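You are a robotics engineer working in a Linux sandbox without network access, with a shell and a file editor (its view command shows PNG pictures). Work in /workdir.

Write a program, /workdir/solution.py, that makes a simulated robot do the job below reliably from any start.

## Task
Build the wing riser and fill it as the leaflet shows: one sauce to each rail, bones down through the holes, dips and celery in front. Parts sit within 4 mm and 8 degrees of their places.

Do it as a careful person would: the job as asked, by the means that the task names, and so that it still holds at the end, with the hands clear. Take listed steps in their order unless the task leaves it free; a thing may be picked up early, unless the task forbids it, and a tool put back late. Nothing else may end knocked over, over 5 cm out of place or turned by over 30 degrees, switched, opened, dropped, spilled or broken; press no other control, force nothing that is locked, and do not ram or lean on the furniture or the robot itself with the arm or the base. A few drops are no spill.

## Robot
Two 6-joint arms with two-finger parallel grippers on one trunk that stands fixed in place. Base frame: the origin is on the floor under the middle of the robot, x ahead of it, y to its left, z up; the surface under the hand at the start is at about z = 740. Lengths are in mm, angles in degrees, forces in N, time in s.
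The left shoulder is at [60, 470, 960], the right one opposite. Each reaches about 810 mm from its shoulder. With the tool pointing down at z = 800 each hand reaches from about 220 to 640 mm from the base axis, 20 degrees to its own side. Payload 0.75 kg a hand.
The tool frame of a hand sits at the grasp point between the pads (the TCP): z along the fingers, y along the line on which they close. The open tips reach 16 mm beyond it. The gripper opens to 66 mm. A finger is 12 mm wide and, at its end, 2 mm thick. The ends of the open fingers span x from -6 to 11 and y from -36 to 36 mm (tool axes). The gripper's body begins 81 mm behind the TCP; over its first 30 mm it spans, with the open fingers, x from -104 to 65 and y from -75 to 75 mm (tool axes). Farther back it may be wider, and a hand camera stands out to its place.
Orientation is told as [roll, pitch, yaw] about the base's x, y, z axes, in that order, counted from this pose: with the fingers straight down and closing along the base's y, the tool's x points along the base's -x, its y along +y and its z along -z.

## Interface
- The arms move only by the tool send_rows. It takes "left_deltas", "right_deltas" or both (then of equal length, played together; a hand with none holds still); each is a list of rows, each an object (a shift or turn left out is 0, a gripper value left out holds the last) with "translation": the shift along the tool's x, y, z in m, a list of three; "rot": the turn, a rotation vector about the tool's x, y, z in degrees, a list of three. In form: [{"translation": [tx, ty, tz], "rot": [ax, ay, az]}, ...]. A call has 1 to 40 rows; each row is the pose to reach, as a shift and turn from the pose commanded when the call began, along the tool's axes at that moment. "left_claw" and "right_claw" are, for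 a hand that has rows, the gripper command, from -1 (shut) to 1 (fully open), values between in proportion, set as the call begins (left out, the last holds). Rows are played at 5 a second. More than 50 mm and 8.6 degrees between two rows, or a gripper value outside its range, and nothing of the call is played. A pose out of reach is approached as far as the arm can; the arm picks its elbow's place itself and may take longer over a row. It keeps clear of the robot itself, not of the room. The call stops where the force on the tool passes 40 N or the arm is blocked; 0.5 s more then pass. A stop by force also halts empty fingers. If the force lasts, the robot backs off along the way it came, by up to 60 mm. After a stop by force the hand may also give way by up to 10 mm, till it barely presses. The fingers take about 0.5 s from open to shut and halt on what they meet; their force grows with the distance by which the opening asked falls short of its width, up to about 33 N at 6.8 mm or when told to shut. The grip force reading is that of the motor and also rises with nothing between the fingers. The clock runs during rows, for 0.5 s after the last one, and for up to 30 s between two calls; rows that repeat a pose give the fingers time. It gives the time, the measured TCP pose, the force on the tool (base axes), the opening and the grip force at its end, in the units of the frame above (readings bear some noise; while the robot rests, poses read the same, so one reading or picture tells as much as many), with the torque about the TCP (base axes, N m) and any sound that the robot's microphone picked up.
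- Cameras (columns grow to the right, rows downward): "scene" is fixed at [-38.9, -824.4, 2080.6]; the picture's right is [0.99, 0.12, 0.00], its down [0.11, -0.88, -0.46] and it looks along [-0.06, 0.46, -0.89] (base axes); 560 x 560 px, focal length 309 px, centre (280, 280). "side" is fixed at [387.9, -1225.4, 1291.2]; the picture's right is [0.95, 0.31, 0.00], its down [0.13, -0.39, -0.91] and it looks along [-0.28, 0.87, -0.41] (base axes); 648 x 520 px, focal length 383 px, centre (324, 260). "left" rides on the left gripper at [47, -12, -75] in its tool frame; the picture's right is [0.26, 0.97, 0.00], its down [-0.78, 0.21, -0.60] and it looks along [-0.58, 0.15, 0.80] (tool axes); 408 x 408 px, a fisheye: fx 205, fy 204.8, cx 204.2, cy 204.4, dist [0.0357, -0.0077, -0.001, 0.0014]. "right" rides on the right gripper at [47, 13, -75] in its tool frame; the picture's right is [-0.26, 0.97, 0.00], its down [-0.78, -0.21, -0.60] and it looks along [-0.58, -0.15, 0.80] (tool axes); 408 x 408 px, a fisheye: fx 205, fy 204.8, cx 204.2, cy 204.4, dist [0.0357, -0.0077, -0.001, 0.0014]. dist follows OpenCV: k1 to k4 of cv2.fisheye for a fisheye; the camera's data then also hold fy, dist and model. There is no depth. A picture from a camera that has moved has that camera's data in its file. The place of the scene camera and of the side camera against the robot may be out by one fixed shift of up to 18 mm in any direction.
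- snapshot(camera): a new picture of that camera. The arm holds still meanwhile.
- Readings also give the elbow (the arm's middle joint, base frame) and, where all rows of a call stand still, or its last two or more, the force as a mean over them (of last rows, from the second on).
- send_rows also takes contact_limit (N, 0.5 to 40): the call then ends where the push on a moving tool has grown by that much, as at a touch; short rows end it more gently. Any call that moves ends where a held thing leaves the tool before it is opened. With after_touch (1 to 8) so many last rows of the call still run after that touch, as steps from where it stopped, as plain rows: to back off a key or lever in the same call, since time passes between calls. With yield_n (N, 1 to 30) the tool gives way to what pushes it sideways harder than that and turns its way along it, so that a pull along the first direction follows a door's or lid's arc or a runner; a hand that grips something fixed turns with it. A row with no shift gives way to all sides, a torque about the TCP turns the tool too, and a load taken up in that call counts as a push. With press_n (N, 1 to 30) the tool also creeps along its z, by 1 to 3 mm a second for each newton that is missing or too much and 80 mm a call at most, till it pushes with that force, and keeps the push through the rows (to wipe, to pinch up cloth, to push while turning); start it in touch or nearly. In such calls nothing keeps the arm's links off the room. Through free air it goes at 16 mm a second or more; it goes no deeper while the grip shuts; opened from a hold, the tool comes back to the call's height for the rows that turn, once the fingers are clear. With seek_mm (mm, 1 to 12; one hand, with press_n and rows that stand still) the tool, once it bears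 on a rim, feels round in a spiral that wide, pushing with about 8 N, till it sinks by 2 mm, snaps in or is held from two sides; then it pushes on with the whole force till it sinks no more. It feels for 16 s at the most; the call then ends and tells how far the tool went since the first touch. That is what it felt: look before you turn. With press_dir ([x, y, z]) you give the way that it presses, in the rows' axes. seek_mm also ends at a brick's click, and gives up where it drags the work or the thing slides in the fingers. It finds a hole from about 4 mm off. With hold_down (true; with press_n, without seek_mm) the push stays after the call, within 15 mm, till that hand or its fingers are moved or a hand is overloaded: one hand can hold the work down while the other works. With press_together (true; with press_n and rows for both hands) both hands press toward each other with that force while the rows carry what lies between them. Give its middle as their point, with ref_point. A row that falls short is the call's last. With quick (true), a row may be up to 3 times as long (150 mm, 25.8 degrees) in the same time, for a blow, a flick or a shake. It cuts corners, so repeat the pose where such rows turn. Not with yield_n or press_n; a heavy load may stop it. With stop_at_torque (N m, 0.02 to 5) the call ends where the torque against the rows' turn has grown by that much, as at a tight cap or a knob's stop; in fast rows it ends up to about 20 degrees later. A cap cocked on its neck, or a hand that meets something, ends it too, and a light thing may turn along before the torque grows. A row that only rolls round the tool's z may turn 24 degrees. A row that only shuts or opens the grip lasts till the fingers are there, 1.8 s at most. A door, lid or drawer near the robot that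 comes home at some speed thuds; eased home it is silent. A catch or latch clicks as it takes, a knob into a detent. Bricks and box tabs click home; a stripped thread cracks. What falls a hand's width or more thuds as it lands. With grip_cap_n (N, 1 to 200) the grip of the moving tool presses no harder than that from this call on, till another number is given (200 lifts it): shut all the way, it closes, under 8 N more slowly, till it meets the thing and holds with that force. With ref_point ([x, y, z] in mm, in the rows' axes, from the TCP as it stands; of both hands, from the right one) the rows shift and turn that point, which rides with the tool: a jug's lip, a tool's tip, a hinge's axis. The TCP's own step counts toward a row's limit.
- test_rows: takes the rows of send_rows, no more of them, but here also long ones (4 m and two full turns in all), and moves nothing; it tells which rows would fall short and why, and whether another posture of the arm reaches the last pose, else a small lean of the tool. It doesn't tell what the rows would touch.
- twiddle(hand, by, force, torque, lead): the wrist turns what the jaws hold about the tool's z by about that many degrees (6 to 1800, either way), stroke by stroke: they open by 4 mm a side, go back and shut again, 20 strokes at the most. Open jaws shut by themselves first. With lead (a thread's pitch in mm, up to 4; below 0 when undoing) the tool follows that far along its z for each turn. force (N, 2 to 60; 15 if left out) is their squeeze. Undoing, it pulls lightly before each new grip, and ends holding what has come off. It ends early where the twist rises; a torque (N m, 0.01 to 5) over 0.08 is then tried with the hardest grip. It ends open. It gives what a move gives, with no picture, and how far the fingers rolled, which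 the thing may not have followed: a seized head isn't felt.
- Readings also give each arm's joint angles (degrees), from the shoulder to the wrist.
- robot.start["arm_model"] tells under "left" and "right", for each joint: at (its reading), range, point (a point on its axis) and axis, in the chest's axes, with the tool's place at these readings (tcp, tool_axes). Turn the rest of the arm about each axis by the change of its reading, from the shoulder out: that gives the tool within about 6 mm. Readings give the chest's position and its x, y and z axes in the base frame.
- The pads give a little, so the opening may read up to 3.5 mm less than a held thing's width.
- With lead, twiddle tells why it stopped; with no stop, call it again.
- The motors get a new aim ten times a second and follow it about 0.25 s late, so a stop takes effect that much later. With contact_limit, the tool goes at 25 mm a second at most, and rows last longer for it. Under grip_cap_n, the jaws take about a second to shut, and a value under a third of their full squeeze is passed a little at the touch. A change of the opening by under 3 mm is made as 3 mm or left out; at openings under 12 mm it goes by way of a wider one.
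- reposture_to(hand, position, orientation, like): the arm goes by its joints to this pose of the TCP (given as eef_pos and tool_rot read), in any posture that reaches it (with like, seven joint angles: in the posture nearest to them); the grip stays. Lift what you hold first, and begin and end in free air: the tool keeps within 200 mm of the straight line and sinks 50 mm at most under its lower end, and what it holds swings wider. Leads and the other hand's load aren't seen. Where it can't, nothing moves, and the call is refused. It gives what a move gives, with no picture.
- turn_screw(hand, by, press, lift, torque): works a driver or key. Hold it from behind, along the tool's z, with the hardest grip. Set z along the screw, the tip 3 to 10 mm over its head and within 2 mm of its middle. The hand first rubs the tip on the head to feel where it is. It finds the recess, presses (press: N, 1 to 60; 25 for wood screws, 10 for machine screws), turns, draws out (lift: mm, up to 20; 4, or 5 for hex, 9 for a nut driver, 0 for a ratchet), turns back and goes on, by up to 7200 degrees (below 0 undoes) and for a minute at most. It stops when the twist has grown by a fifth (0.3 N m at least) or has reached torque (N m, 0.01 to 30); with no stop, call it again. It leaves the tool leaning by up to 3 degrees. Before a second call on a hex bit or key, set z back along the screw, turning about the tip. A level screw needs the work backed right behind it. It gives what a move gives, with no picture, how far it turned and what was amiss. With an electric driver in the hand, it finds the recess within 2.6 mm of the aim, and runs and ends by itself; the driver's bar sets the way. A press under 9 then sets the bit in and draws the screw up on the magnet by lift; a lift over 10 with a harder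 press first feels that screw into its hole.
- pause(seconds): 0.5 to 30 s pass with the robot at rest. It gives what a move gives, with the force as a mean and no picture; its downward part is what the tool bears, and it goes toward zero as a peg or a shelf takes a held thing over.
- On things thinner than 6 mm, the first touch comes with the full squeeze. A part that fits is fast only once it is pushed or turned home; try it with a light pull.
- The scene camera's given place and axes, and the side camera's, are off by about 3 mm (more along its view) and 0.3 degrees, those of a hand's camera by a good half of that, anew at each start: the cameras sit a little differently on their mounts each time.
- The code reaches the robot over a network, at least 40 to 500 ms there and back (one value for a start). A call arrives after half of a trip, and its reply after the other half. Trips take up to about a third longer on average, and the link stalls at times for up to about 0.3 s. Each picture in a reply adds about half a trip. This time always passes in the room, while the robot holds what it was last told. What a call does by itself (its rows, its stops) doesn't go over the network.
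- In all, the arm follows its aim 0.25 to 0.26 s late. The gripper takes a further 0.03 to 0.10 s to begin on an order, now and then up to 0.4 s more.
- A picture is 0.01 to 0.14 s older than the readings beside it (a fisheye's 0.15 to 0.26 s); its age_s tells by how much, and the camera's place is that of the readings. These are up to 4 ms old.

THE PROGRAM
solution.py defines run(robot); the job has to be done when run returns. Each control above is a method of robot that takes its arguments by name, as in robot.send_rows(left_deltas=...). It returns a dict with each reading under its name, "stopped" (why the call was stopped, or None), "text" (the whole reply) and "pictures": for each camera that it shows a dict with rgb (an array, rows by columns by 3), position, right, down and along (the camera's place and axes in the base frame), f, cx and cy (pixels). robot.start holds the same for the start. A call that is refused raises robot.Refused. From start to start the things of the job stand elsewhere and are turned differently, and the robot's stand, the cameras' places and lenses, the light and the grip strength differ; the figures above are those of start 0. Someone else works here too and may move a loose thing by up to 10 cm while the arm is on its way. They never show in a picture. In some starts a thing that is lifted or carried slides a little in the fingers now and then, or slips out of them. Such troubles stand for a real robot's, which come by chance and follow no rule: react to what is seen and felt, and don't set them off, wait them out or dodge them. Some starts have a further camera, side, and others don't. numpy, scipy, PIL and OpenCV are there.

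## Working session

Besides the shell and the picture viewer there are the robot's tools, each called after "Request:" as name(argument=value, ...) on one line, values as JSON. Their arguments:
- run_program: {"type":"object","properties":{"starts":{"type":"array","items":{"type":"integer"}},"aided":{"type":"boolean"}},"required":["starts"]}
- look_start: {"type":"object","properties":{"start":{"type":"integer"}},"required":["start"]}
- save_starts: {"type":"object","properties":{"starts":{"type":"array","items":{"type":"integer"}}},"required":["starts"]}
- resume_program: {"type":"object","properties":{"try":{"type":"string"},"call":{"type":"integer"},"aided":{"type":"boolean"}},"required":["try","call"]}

Start 0 reads:
time: 0.0
left_eef_pos: [316.6, 158.3, 1066.7]
left_tool_rot: [1.0, 0.8, -0.2]
left_ft_force: [-0.2, -0.2, -0.3]
left_ft_torque: [0.01, -0.03, 0.03]
left_gripper_width: 66.0
left_finger_force: 0.0
left_joint angles: [50.6, 9.7, 0.0, 76.4, 0.0, 95.2, 50.3]
left_elbow: [128.9, 385.9, 1245.9]
right_eef_pos: [326.9, -132.7, 1016.4]
right_tool_rot: [-1.0, 0.8, 0.3]
right_ft_force: [0.3, 0.7, 0.2]
right_ft_torque: [-0.01, 0.0, 0.01]
right_gripper_width: 66.0
right_finger_force: 0.0
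right_joint angles: [51.6, 15.0, 0.0, 78.5, 0.0, 87.8, 51.3]
right_elbow: [144.0, -364.0, 1234.2]
chest position: [-0.1, 0.1, 960.0]
chest axes: [[1.0, 0.0, 0.0], [0.0, 1.0, 0.0], [0.0, 0.0, 1.0]]
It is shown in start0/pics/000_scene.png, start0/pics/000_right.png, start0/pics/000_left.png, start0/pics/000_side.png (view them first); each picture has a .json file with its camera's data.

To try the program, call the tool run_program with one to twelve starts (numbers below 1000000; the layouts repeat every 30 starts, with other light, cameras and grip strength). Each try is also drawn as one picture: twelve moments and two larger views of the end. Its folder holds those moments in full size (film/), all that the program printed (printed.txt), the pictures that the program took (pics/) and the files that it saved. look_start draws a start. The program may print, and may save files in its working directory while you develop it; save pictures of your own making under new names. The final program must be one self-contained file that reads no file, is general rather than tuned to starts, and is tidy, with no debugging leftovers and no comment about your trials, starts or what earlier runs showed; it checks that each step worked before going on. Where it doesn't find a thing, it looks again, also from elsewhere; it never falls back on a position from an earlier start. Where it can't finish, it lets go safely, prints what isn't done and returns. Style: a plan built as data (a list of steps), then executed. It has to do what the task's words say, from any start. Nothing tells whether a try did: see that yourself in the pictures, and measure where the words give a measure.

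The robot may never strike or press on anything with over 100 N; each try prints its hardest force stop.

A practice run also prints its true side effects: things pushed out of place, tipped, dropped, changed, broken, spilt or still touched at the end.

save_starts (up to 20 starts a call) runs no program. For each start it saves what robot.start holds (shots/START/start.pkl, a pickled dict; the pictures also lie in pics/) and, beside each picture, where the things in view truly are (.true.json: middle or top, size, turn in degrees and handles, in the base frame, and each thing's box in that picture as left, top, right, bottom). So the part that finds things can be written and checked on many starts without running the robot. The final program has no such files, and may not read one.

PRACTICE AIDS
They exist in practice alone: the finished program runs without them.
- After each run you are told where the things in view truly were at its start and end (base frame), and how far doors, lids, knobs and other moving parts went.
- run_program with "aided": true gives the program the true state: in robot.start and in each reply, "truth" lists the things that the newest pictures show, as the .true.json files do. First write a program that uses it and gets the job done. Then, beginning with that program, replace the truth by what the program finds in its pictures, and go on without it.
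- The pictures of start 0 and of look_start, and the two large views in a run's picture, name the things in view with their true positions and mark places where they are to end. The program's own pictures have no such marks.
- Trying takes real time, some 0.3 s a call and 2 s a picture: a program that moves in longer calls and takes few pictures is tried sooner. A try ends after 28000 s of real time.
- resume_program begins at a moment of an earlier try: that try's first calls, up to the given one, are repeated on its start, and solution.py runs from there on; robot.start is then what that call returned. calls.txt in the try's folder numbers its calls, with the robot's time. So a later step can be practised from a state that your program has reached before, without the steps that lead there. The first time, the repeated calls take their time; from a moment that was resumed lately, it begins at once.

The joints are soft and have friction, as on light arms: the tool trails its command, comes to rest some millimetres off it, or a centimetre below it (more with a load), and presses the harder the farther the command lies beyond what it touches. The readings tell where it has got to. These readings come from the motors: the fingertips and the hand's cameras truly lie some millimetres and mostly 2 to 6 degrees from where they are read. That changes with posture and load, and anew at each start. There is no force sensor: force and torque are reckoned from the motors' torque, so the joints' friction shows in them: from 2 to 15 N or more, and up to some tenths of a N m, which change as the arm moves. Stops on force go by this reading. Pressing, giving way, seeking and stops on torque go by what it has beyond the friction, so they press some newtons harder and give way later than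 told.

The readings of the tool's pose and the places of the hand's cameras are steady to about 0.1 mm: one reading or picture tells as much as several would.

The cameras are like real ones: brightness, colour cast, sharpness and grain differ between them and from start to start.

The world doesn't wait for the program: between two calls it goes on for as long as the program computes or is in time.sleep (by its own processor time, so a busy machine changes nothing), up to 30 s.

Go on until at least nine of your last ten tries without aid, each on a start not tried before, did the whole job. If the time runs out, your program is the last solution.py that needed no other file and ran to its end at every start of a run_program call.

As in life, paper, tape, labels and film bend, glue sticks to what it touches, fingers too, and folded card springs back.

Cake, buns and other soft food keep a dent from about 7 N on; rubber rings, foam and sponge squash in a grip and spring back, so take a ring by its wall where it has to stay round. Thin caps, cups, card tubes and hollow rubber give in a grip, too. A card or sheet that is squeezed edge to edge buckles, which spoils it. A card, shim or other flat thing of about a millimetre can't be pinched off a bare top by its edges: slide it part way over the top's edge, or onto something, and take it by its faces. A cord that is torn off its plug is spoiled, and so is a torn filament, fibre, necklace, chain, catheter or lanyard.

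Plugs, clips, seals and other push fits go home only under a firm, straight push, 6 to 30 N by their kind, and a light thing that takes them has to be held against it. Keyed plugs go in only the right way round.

```bash
cd /workdir; ls -laR . | head -50; cat start0/pics/*.json; nproc; free -g; python3 -c "import cv2, numpy, scipy; print(cv2.__version__, numpy.__version__, scipy.__version__)"; python3 --version
```

```text
.:
total 16
drwxr-xr-x  4 agent agent 4096 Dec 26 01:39 .
drwxr-xr-x 22 root  root  4096 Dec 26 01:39 ..
drwxr-xr-x  2 agent agent 4096 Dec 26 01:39 pics
drwxr-xr-x  3 agent agent 4096 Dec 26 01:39 start0

./pics:
total 8
drwxr-xr-x 2 agent agent 4096 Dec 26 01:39 .
drwxr-xr-x 4 agent agent 4096 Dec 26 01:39 ..

./start0:
total 12
drwxr-xr-x 3 agent agent 4096 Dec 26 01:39 .
drwxr-xr-x 4 agent agent 4096 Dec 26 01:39 ..
drwxr-xr-x 2 agent agent 4096 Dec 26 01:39 pics

./start0/pics:
total 1356
drwxr-xr-x 2 agent agent   4096 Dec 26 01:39 .
drwxr-xr-x 3 agent agent   4096 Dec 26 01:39 ..
-rw-r--r-- 1 agent agent    271 Jan  1  1970 000_left.json
-rw-r--r-- 1 agent agent 246318 Jan  1  1970 000_left.png
-rw-r--r-- 1 agent agent    275 Jan  1  1970 000_right.json
-rw-r--r-- 1 agent agent 219496 Jan  1  1970 000_right.png
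-rw-r--r-- 1 agent agent    195 Jan  1  1970 000_scene.json
-rw-r--r-- 1 agent agent 425881 Jan  1  1970 000_scene.png
-rw-r--r-- 1 agent agent    196 Jan  1  1970 000_side.json
-rw-r--r-- 1 agent agent 463335 Jan  1  1970 000_side.png
{"position": [270.6, 145.0, 1142.4], "right": [-0.2535, 0.9671, 0.0186], "down": [0.7832, 0.194, 0.5907], "along": [0.5678, 0.1643, -0.8066], "f": 205.0, "cx": 204.2, "cy": 204.4, "fy": 204.8, "dist": [0.0357, -0.0077, -0.001, 0.0014], "model": "fisheye", "age_s": 0.187}{"position": [280.6, -119.0, 1091.9], "right": [0.2491, 0.9682, -0.0212], "down": [0.7841, -0.1888, 0.5913], "along": [0.5684, -0.1639, -0.8062], "f": 205.0, "cx": 204.2, "cy": 204.4, "fy": 204.8, "dist": [0.0357, -0.0077, -0.001, 0.0014], "model": "fisheye", "age_s": 0.192}{"position": [-38.9, -824.4, 2080.6], "right": [0.9924, 0.1227, 0.0], "down": [0.1089, -0.8808, -0.4609], "along": [-0.0565, 0.4574, -0.8875], "f": 308.8, "cx": 280.0, "cy": 280.0, "age_s": 0.02}{"position": [387.9, -1225.4, 1291.2], "right": [0.9521, 0.3059, 0.0], "down": [0.1261, -0.3925, -0.911], "along": [-0.2787, 0.8674, -0.4123], "f": 383.2, "cx": 324.0, "cy": 260.0, "age_s": 0.029}2
               total        used        free      shared  buff/cache   available
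Mem:               3           0           3           0           0           3
Swap:              0           0           0
4.12.0 2.3.5 1.16.1
Python 3.13.15
```

View /workdir/start0/pics/000_scene.png

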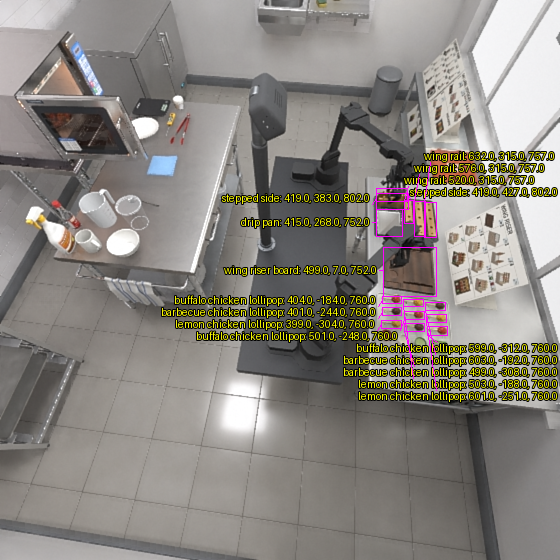

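View /workdir/start0/pics/000_right.png

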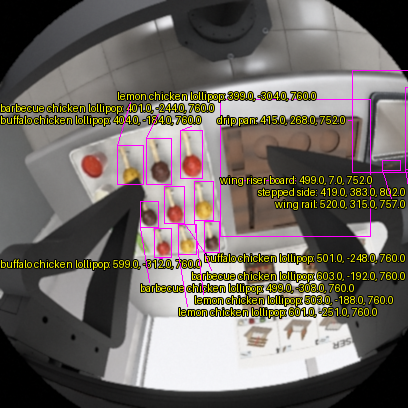

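View /workdir/start0/pics/000_left.png

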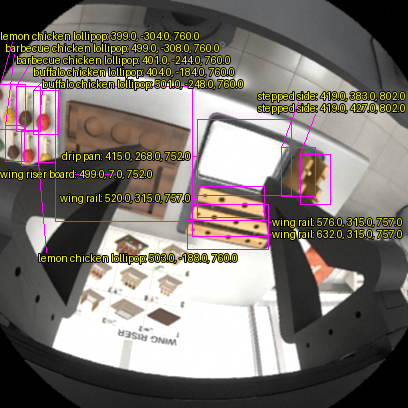

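View /workdir/start0/pics/000_side.png

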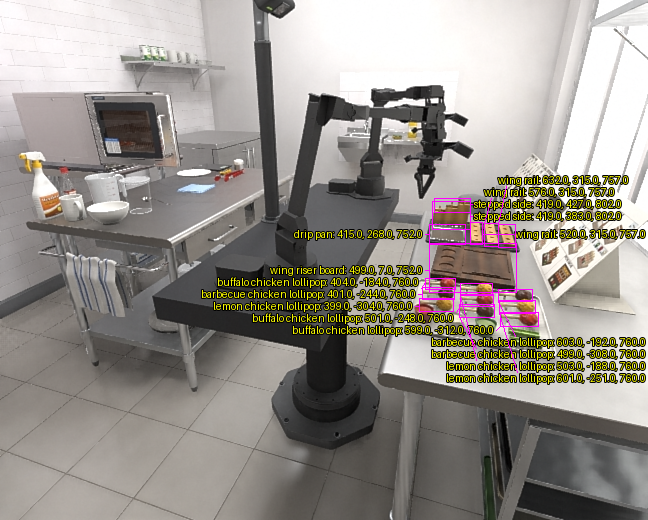

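Request:
save_starts(starts=[0,1,2,3,4,5,6,7,8,9,10,11,12,13,14,15,16,17,18,19])

```text
shots/0: start.pkl, pics/000_scene.true.json, pics/000_right.true.json, pics/000_left.true.json, pics/000_side.true.json
shots/1: start.pkl, pics/000_scene.true.json, pics/000_right.true.json, pics/000_left.true.json, pics/000_side.true.json
shots/2: start.pkl, pics/000_scene.true.json, pics/000_right.true.json, pics/000_left.true.json, pics/000_side.true.json
shots/3: start.pkl, pics/000_scene.true.json, pics/000_right.true.json, pics/000_left.true.json, pics/000_side.true.json
shots/4: start.pkl, pics/000_scene.true.json, pics/000_right.true.json, pics/000_left.true.json, pics/000_side.true.json
shots/5: start.pkl, pics/000_scene.true.json, pics/000_right.true.json, pics/000_left.true.json, pics/000_side.true.json
shots/6: start.pkl, pics/000_scene.true.json, pics/000_right.true.json, pics/000_left.true.json, pics/000_side.true.json
shots/7: start.pkl, pics/000_scene.true.json, pics/000_right.true.json, pics/000_left.true.json, pics/000_side.true.json
shots/8: start.pkl, pics/000_scene.true.json, pics/000_right.true.json, pics/000_left.true.json, pics/000_side.true.json
shots/9: start.pkl, pics/000_scene.true.json, pics/000_right.true.json, pics/000_left.true.json, pics/000_side.true.json
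shots/10: start.pkl, pics/000_scene.true.json, pics/000_right.true.json, pics/000_left.true.json, pics/000_side.true.json
shots/11: start.pkl, pics/000_scene.true.json, pics/000_right.true.json, pics/000_left.true.json, pics/000_side.true.json
shots/12: start.pkl, pics/000_scene.true.json, pics/000_right.true.json, pics/000_left.true.json, pics/000_side.true.json
shots/13: start.pkl, pics/000_scene.true.json, pics/000_right.true.json, pics/000_left.true.json, pics/000_side.true.json
shots/14: start.pkl, pics/000_scene.true.json, pics/000_right.true.json, pics/000_left.true.json, pics/000_side.true.json
shots/15: start.pkl, pics/000_scene.true.json, pics/000_right.true.json, pics/000_left.true.json, pics/000_side.true.json
shots/16: start.pkl, pics/000_scene.true.json, pics/000_right.true.json, pics/000_left.true.json, pics/000_side.true.json
shots/17: start.pkl, pics/000_scene.true.json, pics/000_right.true.json, pics/000_left.true.json, pics/000_side.true.json
shots/18: start.pkl, pics/000_scene.true.json, pics/000_right.true.json, pics/000_left.true.json, pics/000_side.true.json
shots/19: start.pkl, pics/000_scene.true.json, pics/000_right.true.json, pics/000_left.true.json, pics/000_side.true.json
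```

```bash
cd /workdir; ls shots/0 shots/0/pics; cat shots/0/pics/000_scene.true.json; echo; python3 -c "
import pickle
s=pickle.load(open('shots/0/start.pkl','rb'))
for k,v in s.items():
    if k=='pictures':
        for c,p in v.items(): print(c,{a:(b if a!='rgb' else b.shape) for a,b in p.items()})
    else: print(k,v)
"
```

```text
shots/0:
pics
start.pkl

shots/0/pics:
000_left.json
000_left.png
000_left.true.json
000_right.json
000_right.png
000_right.true.json
000_scene.json
000_scene.png
000_scene.true.json
000_side.json
000_side.png
000_side.true.json
{"time_s": 0.0, "things": [{"name": "wing riser board", "centre": [499.0, 7.0, 752.0], "size": [270.0, 240.0, 24.0], "yaw": -93.0, "tilt": 0, "foot_top_z": [740.0, 764.0], "box": [383, 247, 436, 296]}, {"name": "drip pan", "centre": [415.0, 268.0, 752.0], "size": [170.0, 130.0, 16.0], "yaw": -90.0, "tilt": 0, "foot_top_z": [744.0, 760.0], "box": [376, 209, 402, 236]}, {"name": "stepped side", "centre": [419.0, 427.0, 802.0], "size": [9.0, 138.0, 117.0], "yaw": -90.0, "tilt": 0, "foot_top_z": [744.0, 861.0], "box": [376, 188, 407, 201]}, {"name": "stepped side", "centre": [419.0, 383.0, 802.0], "size": [9.0, 138.0, 117.0], "yaw": -90.0, "tilt": 0, "foot_top_z": [744.0, 861.0], "box": [376, 193, 408, 209]}, {"name": "wing rail", "centre": [520.0, 315.0, 757.0], "size": [226.0, 36.0, 10.0], "yaw": -90.0, "tilt": 0, "foot_top_z": [752.0, 762.0], "box": [404, 200, 413, 223]}, {"name": "buffalo chicken lollipop", "centre": [501.0, -248.0, 760.0], "size": [35.0, 35.0, 83.0], "yaw": -92.0, "tilt": 85, "foot_top_z": [738.0, 781.0], "box": [404, 311, 424, 319]}, {"name": "buffalo chicken lollipop", "centre": [599.0, -312.0, 760.0], "size": [35.0, 35.0, 83.0], "yaw": -92.0, "tilt": 85, "foot_top_z": [738.0, 781.0], "box":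 [427, 326, 447, 335]}, {"name": "buffalo chicken lollipop", "centre": [404.0, -184.0, 760.0], "size": [35.0, 35.0, 83.0], "yaw": -92.0, "tilt": 85, "foot_top_z": [738.0, 781.0], "box": [382, 296, 401, 303]}, {"name": "wing rail", "centre": [576.0, 315.0, 757.0], "size": [226.0, 36.0, 10.0], "yaw": -90.0, "tilt": 0, "foot_top_z": [752.0, 762.0], "box": [414, 201, 425, 236]}, {"name": "barbecue chicken lollipop", "centre": [603.0, -192.0, 760.0], "size": [35.0, 35.0, 83.0], "yaw": -92.0, "tilt": 85, "foot_top_z": [738.0, 781.0], "box": [425, 302, 445, 310]}, {"name": "barbecue chicken lollipop", "centre": [401.0, -244.0, 760.0], "size": [35.0, 35.0, 83.0], "yaw": -92.0, "tilt": 85, "foot_top_z": [739.0, 781.0], "box": [382, 307, 401, 315]}, {"name": "barbecue chicken lollipop", "centre": [499.0, -308.0, 760.0], "size": [35.0, 35.0, 83.0], "yaw": -92.0, "tilt": 85, "foot_top_z": [739.0, 781.0], "box": [404, 323, 424, 331]}, {"name": "wing rail", "centre": [632.0, 315.0, 757.0], "size": [226.0, 36.0, 10.0], "yaw": -90.0, "tilt": 0, "foot_top_z": [752.0, 762.0], "box": [424, 202, 436, 237]}, {"name": "lemon chicken lollipop", "centre": [399.0, -304.0, 760.0], "size": [35.0, 35.0, 83.0], "yaw": -92.0, "tilt": 85, "foot_top_z": [739.0, 781.0], "box": [381, 320, 401, 328]}, {"name": "lemon chicken lollipop", "centre": [503.0, -188.0, 760.0], "size": [35.0, 35.0, 83.0], "yaw": -92.0, "tilt": 85, "foot_top_z": [739.0, 781.0], "box": [403, 299, 423, 306]}, {"name": "lemon chicken lollipop", "centre": [601.0, -251.0, 760.0], "size": [35.0, 35.0, 83.0], "yaw": -92.0, "tilt": 85, "foot_top_z": [739.0, 781.0], "box": [426, 314, 446, 322]}]}
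stopped None
text time: 0.0
left_eef_pos: [316.6, 158.3, 1066.7]
left_tool_rot: [1.0, 0.8, -0.2]
left_ft_force: [-0.2, -0.2, -0.3]
left_ft_torque: [0.01, -0.03, 0.03]
left_gripper_width: 66.0
left_finger_force: 0.0
left_joint angles: [50.6, 9.7, 0.0, 76.4, 0.0, 95.2, 50.3]
left_elbow: [128.9, 385.9, 1245.9]
right_eef_pos: [326.9, -132.7, 1016.4]
right_tool_rot: [-1.0, 0.8, 0.3]
right_ft_force: [0.3, 0.7, 0.2]
right_ft_torque: [-0.01, 0.0, 0.01]
right_gripper_width: 66.0
right_finger_force: 0.0
right_joint angles: [51.6, 15.0, 0.0, 78.5, 0.0, 87.8, 51.3]
right_elbow: [144.0, -364.0, 1234.2]
chest position: [-0.1, 0.1, 960.0]
chest axes: [[1.0, 0.0, 0.0], [0.0, 1.0, 0.0], [0.0, 0.0, 1.0]]
time 0.0
left_eef_pos [316.6, 158.3, 1066.7]
left_tool_rot [1.0, 0.8, -0.2]
left_ft_force [-0.2, -0.2, -0.3]
left_ft_torque [0.01, -0.03, 0.03]
left_gripper_width 66.0
left_finger_force 0.0
left_joint angles [50.6, 9.7, 0.0, 76.4, 0.0, 95.2, 50.3]
left_elbow [128.9, 385.9, 1245.9]
right_eef_pos [326.9, -132.7, 1016.4]
right_tool_rot [-1.0, 0.8, 0.3]
right_ft_force [0.3, 0.7, 0.2]
right_ft_torque [-0.01, 0.0, 0.01]
right_gripper_width 66.0
right_finger_force 0.0
right_joint angles [51.6, 15.0, 0.0, 78.5, 0.0, 87.8, 51.3]
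right_elbow [144.0, -364.0, 1234.2]
chest position [-0.1, 0.1, 960.0]
chest axes [[1.0, 0.0, 0.0], [0.0, 1.0, 0.0], [0.0, 0.0, 1.0]]
scene {'position': array([ -38.9, -824.4, 2080.6]), 'right': array([0.9924, 0.1227, 0.    ]), 'down': array([ 0.1089, -0.8808, -0.4609]), 'along': array([-0.0565,  0.4574, -0.8875]), 'f': 308.8, 'cx': 280.0, 'cy': 280.0, 'age_s': 0.02, 'rgb': (560, 560, 3)}
right {'position': array([ 280.6, -119. , 1091.9]), 'right': array([ 0.2491,  0.9682, -0.0212]), 'down': array([ 0.7841, -0.1888,  0.5913]), 'along': array([ 0.5684, -0.1639, -0.8062]), 'f': 205.0, 'cx': 204.2, 'cy': 204.4, 'fy': 204.8, 'dist': array([ 0.0357, -0.0077, -0.001 ,  0.0014]), 'model': 'fisheye', 'age_s': 0.192, 'rgb': (408, 408, 3)}
left {'position': array([ 270.6,  145. , 1142.4]), 'right': array([-0.2535,  0.9671,  0.0186]), 'down': array([0.7832, 0.194 , 0.5907]), 'along': array([ 0.5678,  0.1643, -0.8066]), 'f': 205.0, 'cx': 204.2, 'cy': 204.4, 'fy': 204.8, 'dist': array([ 0.0357, -0.0077, -0.001 ,  0.0014]), 'model': 'fisheye', 'age_s': 0.187, 'rgb': (408, 408, 3)}
side {'position': array([  387.9, -1225.4,  1291.2]), 'right': array([0.9521, 0.3059, 0.    ]), 'down': array([ 0.1261, -0.3925, -0.911 ]), 'along': array([-0.2787,  0.8674, -0.4123]), 'f': 383.2, 'cx': 324.0, 'cy': 260.0, 'age_s': 0.029, 'rgb': (520, 648, 3)}
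arm_model {'left': {'at': [50.55, 9.65, 0.0, 76.41, 0.01, 95.23, 50.28], 'range': [[-175.0, 175.0], [-104.0, 70.0], [0.0, 0.0], [2.0, 178.0], [-175.0, 175.0], [-105.0, 126.0], [-175.0, 175.0]], 'point': [[60.0, 470.0, -48.0], [60.0, 470.0, 0.0], [60.0, 470.0, 0.0], [129.3, 385.8, 285.8], [256.0, 231.7, 299.5], [319.4, 154.7, 306.4], [317.9, 156.5, 201.6]], 'axis': [[0.0, 0.0, -1.0], [0.7722, 0.6354, 0.0], [0.0, 0.0, 0.0], [0.7722, 0.6354, 0.0], [-0.6339, 0.7704, -0.0686], [0.7722, 0.6354, -0.0001], [0.0144, -0.0174, 0.9997]], 'slides': [False, False, False, False, False, False, False], 'tcp': [316.6, 158.2, 106.7], 'tool_axes': [[-0.9999, 0.0038, 0.0137], [0.0041, 0.9998, 0.0173], [-0.0136, 0.0173, -0.9998]]}, 'right': {'at': [51.64, 15.02, 0.0, 78.48, 0.0, 87.8, 51.28], 'range': [[-175.0, 175.0], [-104.0, 70.0], [0.0, 0.0], [2.0, 178.0], [-175.0, 175.0], [-105.0, 126.0], [-175.0, 175.0]], 'point': [[60.0, -470.0, -48.1], [60.0, -470.0, 0.0], [60.0, -470.0, 0.0], [143.9, -363.9, 274.3], [267.8, -207.4, 262.1], [329.8, -129.1, 256.0], [328.3, -131.0, 151.3]], 'axis': [[0.0, 0.0, 1.0], [-0.7842, 0.6206, 0.0], [0.0, 0.0, 0.0], [-0.7842, 0.6206, 0.0], [0.6194, 0.7827, -0.0611], [-0.7842, 0.6206, 0.0], [-0.0142, -0.0179, -0.9997]], 'slides': [False, False, False, False, False, False, False], 'tcp': [327.0, -132.7, 56.3], 'tool_axes': [[-0.9999, -0.0055, 0.0135], [-0.0057, 0.9998, -0.0178], [-0.0134, -0.0178, -0.9998]]}}
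```

```bash
cd /workdir; python3 -c "
import json,glob
for s in range(20):
    seen={}
    for c in ['scene','side','left','right']:
        try: t=json.load(open(f'shots/{s}/pics/000_{c}.true.json'))
        except: continue
        for th in t['things']:
            seen[(th['name'],tuple(th['centre']))]=th
    print('--',s)
    print('; '.join(f\"{th['name'].replace(' chicken lollipop','').replace('wing ','')} {[int(x) for x in th['centre']]} {th['yaw']:.0f}\" for k,th in sorted(seen.items())))
    if s<20: print('   ',set((th['name'],tuple(th['size'])) for th in seen.values() if 'lolli' not in th['name'] or 'lemon' in th['name']))
" | cut -c1-900 | head -40
```

```text
-- 0
barbecue [401, -244, 760] -92; barbecue [499, -308, 760] -92; barbecue [603, -192, 760] -92; buffalo [404, -184, 760] -92; buffalo [501, -248, 760] -92; buffalo [599, -312, 760] -92; drip pan [415, 268, 752] -90; lemon [399, -304, 760] -92; lemon [503, -188, 760] -92; lemon [601, -251, 760] -92; stepped side [419, 383, 802] -90; stepped side [419, 427, 802] -90; rail [520, 315, 757] -90; rail [576, 315, 757] -90; rail [632, 315, 757] -90; riser board [499, 7, 752] -93
    {('wing rail', (226.0, 36.0, 10.0)), ('wing riser board', (270.0, 240.0, 24.0)), ('lemon chicken lollipop', (35.0, 35.0, 83.0)), ('drip pan', (170.0, 130.0, 16.0)), ('stepped side', (9.0, 138.0, 117.0))}
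-- 1
barbecue [408, -303, 760] -95; barbecue [503, -371, 760] -95; barbecue [613, -261, 760] -95; buffalo [414, -243, 760] -95; buffalo [508, -312, 760] -95; buffalo [602, -380, 760] -95; drip pan [419, 222, 752] -90; lemon [403, -362, 760] -95; lemon [513, -252, 760] -95; lemon [608, -320, 760] -95; stepped side [424, 337, 802] -90; stepped side [425, 381, 802] -90; rail [525, 268, 757] -90; rail [581, 268, 757] -90; rail [637, 267, 757] -90; riser board [508, -35, 752] -89
    {('wing rail', (226.0, 36.0, 10.0)), ('wing riser board', (270.0, 240.0, 24.0)), ('lemon chicken lollipop', (35.0, 35.0, 83.0)), ('drip pan', (170.0, 130.0, 16.0)), ('stepped side', (9.0, 138.0, 117.0))}
-- 2
barbecue [396, -202, 760] -92; barbecue [494, -265, 760] -92; barbecue [598, -149, 760] -92; buffalo [398, -143, 760] -92; buffalo [496, -206, 760] -92; buffalo [594, -269, 760] -92; drip pan [415, 318, 752] -90; lemon [394, -262, 760] -92; lemon [498, -145, 760] -92; lemon [596, -209, 760] -92; stepped side [419, 433, 802] -90; stepped side [419, 477, 802] -90; rail [520, 365, 757] -90; rail [576, 365, 757] -90; rail [632, 365, 757] -90; riser board [502, 53, 752] -91
    {('wing rail', (226.0, 36.0, 10.0)), ('wing riser board', (270.0, 240.0, 24.0)), ('lemon chicken lollipop', (35.0, 35.0, 83.0)), ('drip pan', (170.0, 130.0, 16.0)), ('stepped side', (9.0, 138.0, 117.0))}
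-- 3
barbecue [404, -248, 760] -91; barbecue [503, -311, 760] -91; barbecue [606, -193, 760] -91; buffalo [406, -189, 760] -91; buffalo [505, -251, 760] -91; buffalo [603, -313, 760] -91; drip pan [415, 268, 752] -90; lemon [403, -308, 760] -91; lemon [506, -191, 760] -91; lemon [604, -253, 760] -91; stepped side [419, 383, 802] -90; stepped side [419, 427, 802] -90; rail [520, 315, 757] -90; rail [576, 315, 757] -90; rail [632, 315, 757] -90; riser board [516, -4, 752] -90
    {('wing rail', (226.0, 36.0, 10.0)), ('wing riser board', (270.0, 240.0, 24.0)), ('lemon chicken lollipop', (35.0, 35.0, 83.0)), ('drip pan', (170.0, 130.0, 16.0)), ('stepped side', (9.0, 138.0, 117.0))}
-- 4
barbecue [406, -249, 760] -90; barbecue [506, -308, 760] -90; barbecue [605, -188, 760] -90; buffalo [405, -190, 760] -90; buffalo [506, -249, 760] -90; buffalo [606, -308, 760] -90; drip pan [415, 268, 752] -90; lemon [406, -309, 760] -90; lemon [505, -188, 760] -90; lemon [606, -248, 760] -90; stepped side [419, 383, 802] -90; stepped side [419, 427, 802] -90; rail [520, 315, 757] -90; rail [576, 315, 757] -90; rail [632, 315, 757] -90; riser board [502, 3, 752] -179
    {('wing rail', (226.0, 36.0, 10.0)), ('wing riser board', (270.0, 240.0, 24.0)), ('lemon chicken lollipop', (35.0, 35.0, 83.0)), ('drip pan', (170.0, 130.0, 16.0)), ('stepped side', (9.0, 138.0, 117.0))}
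-- 5
barbecue [401, -270, 760] -85; barbecue [505, -322, 760] -85; barbecue [596, -195, 760] -85; buffalo [396, -211, 760] -85; buffalo [501, -263, 760] -85; buffalo [605, -314, 760] -85; drip pan [415, 268, 752] -90; lemon [406, -330, 760] -85; lemon [496, -202, 760] -85; lemon [600, -254, 760] -85; stepped side [419, 383, 802] -90; stepped side [419, 427, 802] -90; rail [520, 315, 757] -90; rail [576, 315, 757] -90; rail [632, 315, 757] -90; riser board [512, 10, 752] -90
    {('wing rail', (226.0, 36.0, 10.0)), ('wing riser board', (270.0, 240.0, 24.0)), ('lemon chicken lollipop', (35.0, 35.0, 83.0)), ('drip pan', (170.0, 130.0, 16.0)), ('stepped side', (9.0, 138.0, 117.0))}
-- 6
barbecue [394, -262, 760] -92; barbecue [493, -325, 760] -92; barbecue [596, -208, 760] -92; buffalo [396, -202, 760] -92; buffalo [494, -265, 760] -92; buffalo [593, -328, 760] -92; drip pan [415, 268, 752] -90; lemon [393, -322, 760] -92; lemon [496, -205, 760] -92; lemon [594, -267, 760] -92; stepped side [419, 383, 802] -90; stepped side [419, 427, 802] -90; rail [520, 315, 757] -90; rail [576, 315, 757] -90; rail [632, 315, 757] -90; riser board [486, 22, 752] -90
    {('wing rail', (226.0, 36.0, 10.0)), ('wing riser board', (270.0, 240.0, 24.0)), ('lemon chicken lollipop', (35.0, 35.0, 83.0)), ('drip pan', (170.0, 130.0, 16.0)), ('stepped side', (9.0, 138.0, 117.0))}
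-- 7
barbecue [397, -243, 760] -88; barbecue [499, -299, 760] -88; barbecue [595, -177, 760] -88; buffalo [395, -183, 760] -88; buffalo [497, -240, 760] -88; buffalo [599, -297, 760] -88; drip pan [411, 277, 752] -93; lemon [399, -303, 760] -88; lemon [495, -180, 760] -88; lemon [597, -236, 760] -88; stepped side [421, 392, 802] -93; stepped side [423, 436, 802] -93; rail [518, 319, 757] -93; rail [574, 316, 757] -93; rail [630, 313, 757] -93; riser board [512, 10, 752] -90
    {('wing rail', (226.0, 36.0, 10.0)), ('wing riser board', (270.0, 240.0, 24.0)), ('lemon chicken lollipop', (35.0, 35.0, 83.0)), ('drip pan', (170.0, 130.0, 16.0)), ('stepped side', (9.0, 138.0, 117.0))}
-- 8
barbecue [410, -241, 760] -91; barbecue [509, -303, 760] -91; barbecue [611, -185, 760] -91; buffalo [411, -182, 760] -91; buffalo [510, -243, 760] -91; buffalo [609, -305, 760] -91; drip pan [415, 268, 752] -90; lemon [409, -301, 760] -91; lemon [511, -183, 760] -91; lemon [610, -245, 760] -91; stepped side [419, 383, 802] -90; stepped side [419, 427, 802] -90; rail [520, 315, 757] -90; rail [576, 315, 757] -90; rail [632, 315, 757] -90; riser board [503, 13, 752] -88
    {('wing rail', (226.0, 36.0, 10.0)), ('wing riser board', (270.0, 240.0, 24.0)), ('lemon chicken lollipop', (35.0, 35.0, 83.0)), ('drip pan', (170.0, 130.0, 16.0)), ('stepped side', (9.0, 138.0, 117.0))}
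-- 9
barbecue [407, -259, 760] -88; barbecue [509, -314, 760] -88; barbecue [604, -191, 760] -88; buffalo [404, -199, 760] -88; buffalo [507, -255, 760] -88; buffalo [609, -311, 760] -88; drip pan [421, 271, 752] -90; lemon [409, -319, 760] -88; lemon [504, -195, 760] -88; lemon [607, -250, 760] -88; stepped side [426, 386, 802] -90; stepped side [426, 430, 802] -90; rail [526, 317, 757] -90; rail [582, 317, 757] -90; rail [638, 316, 757] -90; riser board [484, 15, 752] -88
    {('wing rail', (226.0, 36.0, 10.0)), ('wing riser board', (270.0, 240.0, 24.0)), ('lemon chicken lollipop', (35.0, 35.0, 83.0)), ('drip pan', (170.0, 130.0, 16.0)), ('stepped side', (9.0, 138.0, 117.0))}
-- 10
barbecue [392, -237, 760] -90; barbecue [492, -298, 760] -90; barbecue [593, -179, 760] -90; buffalo [393, -178, 760] -90; buffalo [492, -238, 760] -90; buffalo [592, -299, 760] -90; drip pan [415, 268, 752] -90; lemon [392, -297, 760] -90; lemon [493, -178, 760] -90; lemon [592, -239, 760] -90; stepped side [419, 383, 802] -90; stepped side [419, 427, 802] -90; rail [520, 315, 757] -90; rail [576, 315, 757] -90; rail [632, 315, 757] -90; riser board [512, 10, 752] -90
    {('wing rail', (226.0, 36.0, 10.0)), ('wing riser board', (270.0, 240.0, 24.0)), ('lemon chicken lollipop', (35.0, 35.0, 83.0)), ('drip pan', (170.0, 130.0, 16.0)), ('stepped side', (9.0, 138.0, 117.0))}
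-- 11
barbecue [355, -161, 760] -89; barbecue [456, -218, 760] -89; barbecue [553, -96, 760] -89; buffalo [354, -101, 760] -89; buffalo [455, -158, 760] -89; buffalo [556, -216, 760] -89; drip pan [365, 368, 752] -90; lemon [356, -221, 760] -89; lemon [453, -98, 760] -89; lemon [555, -156, 760] -89; stepped side [369, 483, 802] -90; stepped side [369, 527, 802] -90; rail [470, 415, 757] -90; rail [526, 415, 757] -90; rail [582, 415, 757] -90; riser board [448, 109, 752] -92
    {('wing rail', (226.0, 36.0, 10.0)), ('wing riser board', (270.0, 240.0, 24.0)), ('lemon chicken lollipop', (35.0, 35.0, 83.0)), ('drip pan', (170.0, 130.0, 16.0)), ('stepped side', (9.0, 138.0, 117.0))}
-- 12
barbecue [445, -219, 760] -89; barbecue [546, -277, 760] -89; barbecue [643, -155, 760] -89; buffalo [443, -160, 760] -89; buffalo [545, -217, 760] -89; buffalo [646, -275, 760] -89; drip pan [465, 328, 752] -93; lemon [446, -279, 760] -89; lemon [543, -157, 760] -89; lemon [645, -214, 760] -89; stepped side [475, 442, 802] -93; stepped side [477, 486, 802] -93; rail [572, 369, 757] -93; rail [628, 367, 757] -93; rail [684, 364, 757] -93; riser board [558, 57, 752] -92
    {('wing rail', (226.0, 36.0, 10.0)), ('wing riser board', (270.0, 240.0, 24.0)), ('lemon chicken lollipop', (35.0, 35.0, 83.0)), ('drip pan', (170.0, 130.0, 16.0)), ('stepped side', (9.0, 138.0, 117.0))}
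-- 13
```

```bash
cd /workdir; python3 -c "
from PIL import Image
import pickle
ims=[]
for s in [0,1]:
    st=pickle.load(open(f'shots/{s}/start.pkl','rb'))
    a=Image.fromarray(st['pictures']['left']['rgb']).resize((816,816),Image.LANCZOS)
    b=Image.fromarray(st['pictures']['right']['rgb']).resize((816,816),Image.LANCZOS)
    W=Image.new('RGB',(1632,816)); W.paste(a.rotate(180),(0,0)); W.paste(b.rotate(180),(816,0)); W.save(f'/tmp/v{s}.png')
"
```

```text
(no output)
```

View /tmp/v0.png

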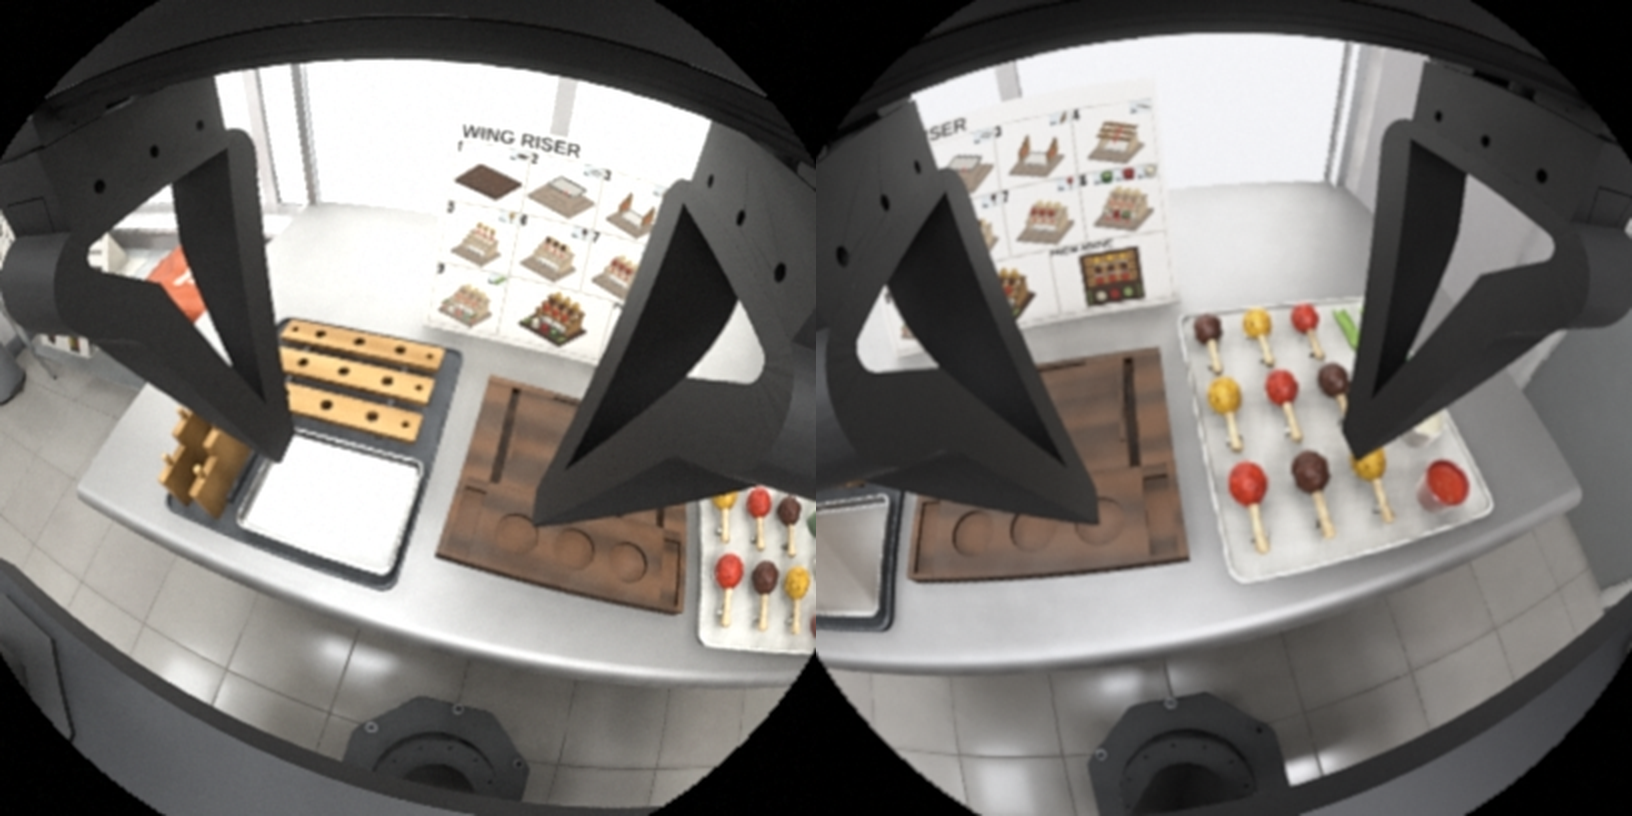

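Request:
save_starts(starts=[20,21,22,23,24,25,26,27,28,29])

```text
shots/20: start.pkl, pics/000_scene.true.json, pics/000_right.true.json, pics/000_left.true.json, pics/000_side.true.json
shots/21: start.pkl, pics/000_scene.true.json, pics/000_right.true.json, pics/000_left.true.json, pics/000_side.true.json
shots/22: start.pkl, pics/000_scene.true.json, pics/000_right.true.json, pics/000_left.true.json, pics/000_side.true.json
shots/23: start.pkl, pics/000_scene.true.json, pics/000_right.true.json, pics/000_left.true.json, pics/000_side.true.json
shots/24: start.pkl, pics/000_scene.true.json, pics/000_right.true.json, pics/000_left.true.json, pics/000_side.true.json
shots/25: start.pkl, pics/000_scene.true.json, pics/000_right.true.json, pics/000_left.true.json, pics/000_side.true.json
shots/26: start.pkl, pics/000_scene.true.json, pics/000_right.true.json, pics/000_left.true.json, pics/000_side.true.json
shots/27: start.pkl, pics/000_scene.true.json, pics/000_right.true.json, pics/000_left.true.json, pics/000_side.true.json
shots/28: start.pkl, pics/000_scene.true.json, pics/000_right.true.json, pics/000_left.true.json, pics/000_side.true.json
shots/29: start.pkl, pics/000_scene.true.json, pics/000_right.true.json, pics/000_left.true.json, pics/000_side.true.json
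```

```bash
cd /workdir; python3 -c "
import json,glob,pickle
for s in range(30):
    seen={}
    for c in ['scene','side','left','right']:
        try: t=json.load(open(f'shots/{s}/pics/000_{c}.true.json'))
        except: continue
        for th in t['things']:
            seen[(th['name'],tuple(th['centre']))]=th
    st=pickle.load(open(f'shots/{s}/start.pkl','rb'))
    def f(n): 
        l=[th for k,th in sorted(seen.items()) if n in th['name']]
        return f'{n}:'+(f\"{[int(x) for x in l[0]['centre']]}/{l[0]['yaw']:.0f} n{len(l)}\" if l else '-')
    print(s, f('board'), f('pan'), f('side'), f('rail'), f('buffalo'), 'side' in st['pictures'], set(th['name'] for th in seen.values())-{'wing riser board','drip pan','stepped side','wing rail','buffalo chicken lollipop','lemon chicken lollipop','barbecue chicken lollipop'} or '', st['left_eef_pos'], st['right_eef_pos'])
"
```

```text
0 board:[499, 7, 752]/-93 n1 pan:[415, 268, 752]/-90 n1 side:[419, 383, 802]/-90 n2 rail:[520, 315, 757]/-90 n3 buffalo:[404, -184, 760]/-92 n3 True  [316.6, 158.3, 1066.7] [326.9, -132.7, 1016.4]
1 board:[508, -35, 752]/-89 n1 pan:[419, 222, 752]/-90 n1 side:[424, 337, 802]/-90 n2 rail:[525, 268, 757]/-90 n3 buffalo:[414, -243, 760]/-95 n3 True  [317.5, 155.9, 1033.8] [270.8, -101.2, 1074.2]
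2 board:[502, 53, 752]/-91 n1 pan:[415, 318, 752]/-90 n1 side:[419, 433, 802]/-90 n2 rail:[520, 365, 757]/-90 n3 buffalo:[398, -143, 760]/-92 n3 True  [344.0, 238.1, 1071.3] [388.1, -150.3, 951.7]
3 board:[516, -4, 752]/-90 n1 pan:[415, 268, 752]/-90 n1 side:[419, 383, 802]/-90 n2 rail:[520, 315, 757]/-90 n3 buffalo:[406, -189, 760]/-91 n3 True  [378.4, 176.4, 1000.7] [336.2, -104.7, 1007.1]
4 board:[502, 3, 752]/-179 n1 pan:[415, 268, 752]/-90 n1 side:[419, 383, 802]/-90 n2 rail:[520, 315, 757]/-90 n3 buffalo:[405, -190, 760]/-90 n3 True  [322.6, 145.9, 997.9] [273.4, -93.0, 1062.6]
5 board:[512, 10, 752]/-90 n1 pan:[415, 268, 752]/-90 n1 side:[419, 383, 802]/-90 n2 rail:[520, 315, 757]/-90 n3 buffalo:[396, -211, 760]/-85 n3 True  [305.2, 179.3, 1071.1] [335.9, -706.7, 1070.4]
6 board:[486, 22, 752]/-90 n1 pan:[415, 268, 752]/-90 n1 side:[419, 383, 802]/-90 n2 rail:[520, 315, 757]/-90 n3 buffalo:[396, -202, 760]/-92 n3 True  [371.5, 189.4, 981.9] [338.5, -96.1, 992.3]
7 board:[512, 10, 752]/-90 n1 pan:[411, 277, 752]/-93 n1 side:[421, 392, 802]/-93 n2 rail:[518, 319, 757]/-93 n3 buffalo:[395, -183, 760]/-88 n3 True  [319.0, 153.5, 1062.1] [377.4, -175.7, 981.6]
8 board:[503, 13, 752]/-88 n1 pan:[415, 268, 752]/-90 n1 side:[419, 383, 802]/-90 n2 rail:[520, 315, 757]/-90 n3 buffalo:[411, -182, 760]/-91 n3 True  [325.1, 140.3, 1060.8] [325.8, -137.2, 1041.8]
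9 board:[484, 15, 752]/-88 n1 pan:[421, 271, 752]/-90 n1 side:[426, 386, 802]/-90 n2 rail:[526, 317, 757]/-90 n3 buffalo:[404, -199, 760]/-88 n3 True  [362.8, 207.0, 973.8] [336.2, -106.2, 992.7]
10 board:[512, 10, 752]/-90 n1 pan:[415, 268, 752]/-90 n1 side:[419, 383, 802]/-90 n2 rail:[520, 315, 757]/-90 n3 buffalo:[393, -178, 760]/-90 n3 True  [355.6, 219.0, 1016.3] [328.3, -128.9, 1010.6]
11 board:[448, 109, 752]/-92 n1 pan:[365, 368, 752]/-90 n1 side:[369, 483, 802]/-90 n2 rail:[470, 415, 757]/-90 n3 buffalo:[354, -101, 760]/-89 n3 True  [392.4, 249.0, 976.0] [350.2, -27.8, 1006.9]
12 board:[558, 57, 752]/-92 n1 pan:[465, 328, 752]/-93 n1 side:[475, 442, 802]/-93 n2 rail:[572, 369, 757]/-93 n3 buffalo:[443, -160, 760]/-89 n3 True  [318.7, 154.4, 1048.5] [278.5, -73.6, 1073.0]
13 board:[518, -22, 752]/-88 n1 pan:[465, 268, 752]/-90 n1 side:[469, 383, 802]/-90 n2 rail:[570, 315, 757]/-90 n3 buffalo:[438, -218, 760]/-88 n3 True  [320.9, 149.3, 1024.9] [275.4, -87.4, 1061.8]
14 board:[470, -48, 752]/-88 n1 pan:[405, 222, 752]/-91 n1 side:[411, 337, 802]/-91 n2 rail:[511, 267, 757]/-91 n3 buffalo:[417, -256, 760]/-92 n3 True  [379.1, 174.3, 996.6] [378.2, -175.4, 984.8]
15 board:[522, 117, 752]/-89 n1 pan:[472, 367, 752]/-89 n1 side:[474, 526, 802]/-89 n2 rail:[577, 415, 757]/-89 n3 buffalo:[456, -83, 760]/-89 n3 True  [367.4, 257.2, 989.2] [372.5, -653.8, 1023.9]
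16 board:[532, 116, 752]/-90 n1 pan:[468, 370, 752]/-91 n1 side:[474, 485, 802]/-91 n2 rail:[574, 415, 757]/-91 n3 buffalo:[454, -83, 760]/-94 n3 True  [405.8, 270.9, 977.1] [347.1, -54.2, 984.7]
17 board:[554, 56, 752]/-88 n1 pan:[465, 318, 752]/-90 n1 side:[469, 433, 802]/-90 n2 rail:[570, 365, 757]/-90 n3 buffalo:[441, -136, 760]/-90 n3 True  [373.1, 255.5, 1004.4] [341.4, -84.9, 986.2]
18 board:[493, -43, 752]/-91 n1 pan:[415, 218, 752]/-90 n1 side:[419, 333, 802]/-90 n2 rail:[520, 265, 757]/-90 n3 buffalo:[399, -247, 760]/-88 n3 True  [278.4, 80.1, 1075.6] [314.4, -162.5, 1049.6]
19 board:[473, 47, 752]/-89 n1 pan:[415, 318, 752]/-90 n1 side:[419, 433, 802]/-90 n2 rail:[520, 365, 757]/-90 n3 buffalo:[393, -146, 760]/-90 n3 True  [346.1, 234.9, 1056.2] [338.7, -95.2, 993.9]
20 board:[492, -11, 752]/-93 n1 pan:[415, 268, 752]/-90 n1 side:[419, 383, 802]/-90 n2 rail:[520, 315, 757]/-90 n3 buffalo:[397, -224, 760]/-89 n3 True  [367.1, 199.4, 984.7] [261.2, -124.0, 1071.3]
21 board:[452, 59, 752]/-89 n1 pan:[365, 318, 752]/-90 n1 side:[369, 433, 802]/-90 n2 rail:[470, 365, 757]/-90 n3 buffalo:[358, -143, 760]/-88 n3 True  [406.0, 239.9, 1029.8] [334.8, -109.7, 1034.2]
22 board:[506, -52, 752]/-93 n1 pan:[415, 218, 752]/-90 n1 side:[419, 333, 802]/-90 n2 rail:[520, 265, 757]/-90 n3 buffalo:[408, -245, 760]/-90 n3 True  [341.3, 90.7, 984.2] [328.3, -129.7, 990.5]
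23 board:[512, -40, 752]/-90 n1 pan:[415, 218, 752]/-90 n1 side:[419, 333, 802]/-90 n2 rail:[520, 265, 757]/-90 n3 buffalo:[391, -254, 760]/-84 n3 True  [272.8, 97.3, 1074.6] [365.4, -200.9, 982.7]
24 board:[493, 5, 752]/-94 n1 pan:[415, 268, 752]/-90 n1 side:[419, 383, 802]/-90 n2 rail:[520, 315, 757]/-90 n3 buffalo:[415, -194, 760]/-92 n3 True  [331.0, 122.7, 992.3] [330.6, -123.2, 978.9]
25 board:[509, 31, 752]/-91 n1 pan:[465, 318, 752]/-90 n1 side:[469, 433, 802]/-90 n2 rail:[570, 365, 757]/-90 n3 buffalo:[452, -171, 760]/-87 n3 True  [318.2, 156.7, 1066.5] [328.3, -129.4, 1053.4]
26 board:[504, 103, 752]/-89 n1 pan:[410, 369, 752]/-90 n1 side:[414, 484, 802]/-90 n2 rail:[515, 416, 757]/-90 n3 buffalo:[408, -106, 760]/-94 n3 True  [353.2, 307.8, 1028.0] [346.1, -61.2, 988.5]
27 board:[502, 6, 752]/-89 n1 pan:[415, 268, 752]/-90 n1 side:[419, 383, 802]/-90 n2 rail:[520, 315, 757]/-90 n3 buffalo:[413, -199, 760]/-91 n3 True  [382.0, 167.2, 972.3] [329.8, -125.5, 1044.6]
28 board:[515, 0, 752]/-89 n1 pan:[415, 268, 752]/-90 n1 side:[419, 383, 802]/-90 n2 rail:[520, 315, 757]/-90 n3 buffalo:[410, -218, 760]/-90 n3 True  [360.0, 212.2, 1023.8] [331.7, -119.4, 982.5]
29 board:[547, 54, 752]/-88 n1 pan:[465, 318, 752]/-90 n1 side:[469, 433, 802]/-90 n2 rail:[570, 365, 757]/-90 n3 buffalo:[446, -151, 760]/-88 n3 True  [310.4, 170.4, 1076.8] [339.8, -93.2, 978.6]
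```

Request:
look_start(start=4)

```text
time: 0.0
left_eef_pos: [322.6, 145.9, 997.9]
left_tool_rot: [1.1, 0.8, -0.1]
left_ft_force: [-0.1, -1.3, 0.9]
left_ft_torque: [-0.03, 0.02, -0.03]
left_gripper_width: 65.9
left_finger_force: 0.0
left_joint angles: [51.0, 12.8, 0.0, 85.2, 0.0, 83.3, 50.8]
left_elbow: [137.9, 373.0, 1239.0]
right_eef_pos: [273.4, -93.0, 1062.6]
right_tool_rot: [-1.0, 0.6, 0.4]
right_ft_force: [0.5, 1.2, -0.1]
right_ft_torque: [0.0, -0.01, 0.02]
right_gripper_width: 65.9
right_finger_force: 0.2
right_joint angles: [60.5, 15.7, 0.0, 68.6, 0.1, 96.9, 60.1]
right_elbow: [129.0, -348.9, 1232.7]
chest position: [-0.0, -0.0, 960.0]
chest axes: [[1.0, 0.0004, 0.0], [-0.0004, 1.0, 0.0], [0.0, 0.0, 1.0]]
pictures: runs/003_start4/pics/000_scene.png, runs/003_start4/pics/000_right.png, runs/003_start4/pics/000_left.png, runs/003_start4/pics/000_side.png
```

```bash
cd /workdir; python3 -c "
from PIL import Image
import pickle
W=Image.new('RGB',(1632,1224))
for i,s in enumerate([4,5,11,13,15,25]):
    st=pickle.load(open(f'shots/{s}/start.pkl','rb'))
    a=Image.fromarray(st['pictures']['left']['rgb'])
    b=Image.fromarray(st['pictures']['right']['rgb'])
    W.paste(a.rotate(180),((i%2)*816,(i//2)*408)); W.paste(b.rotate(180),((i%2)*816+408,(i//2)*408))
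W.save(f'/tmp/v.png')
"
```

```text
(no output)
```

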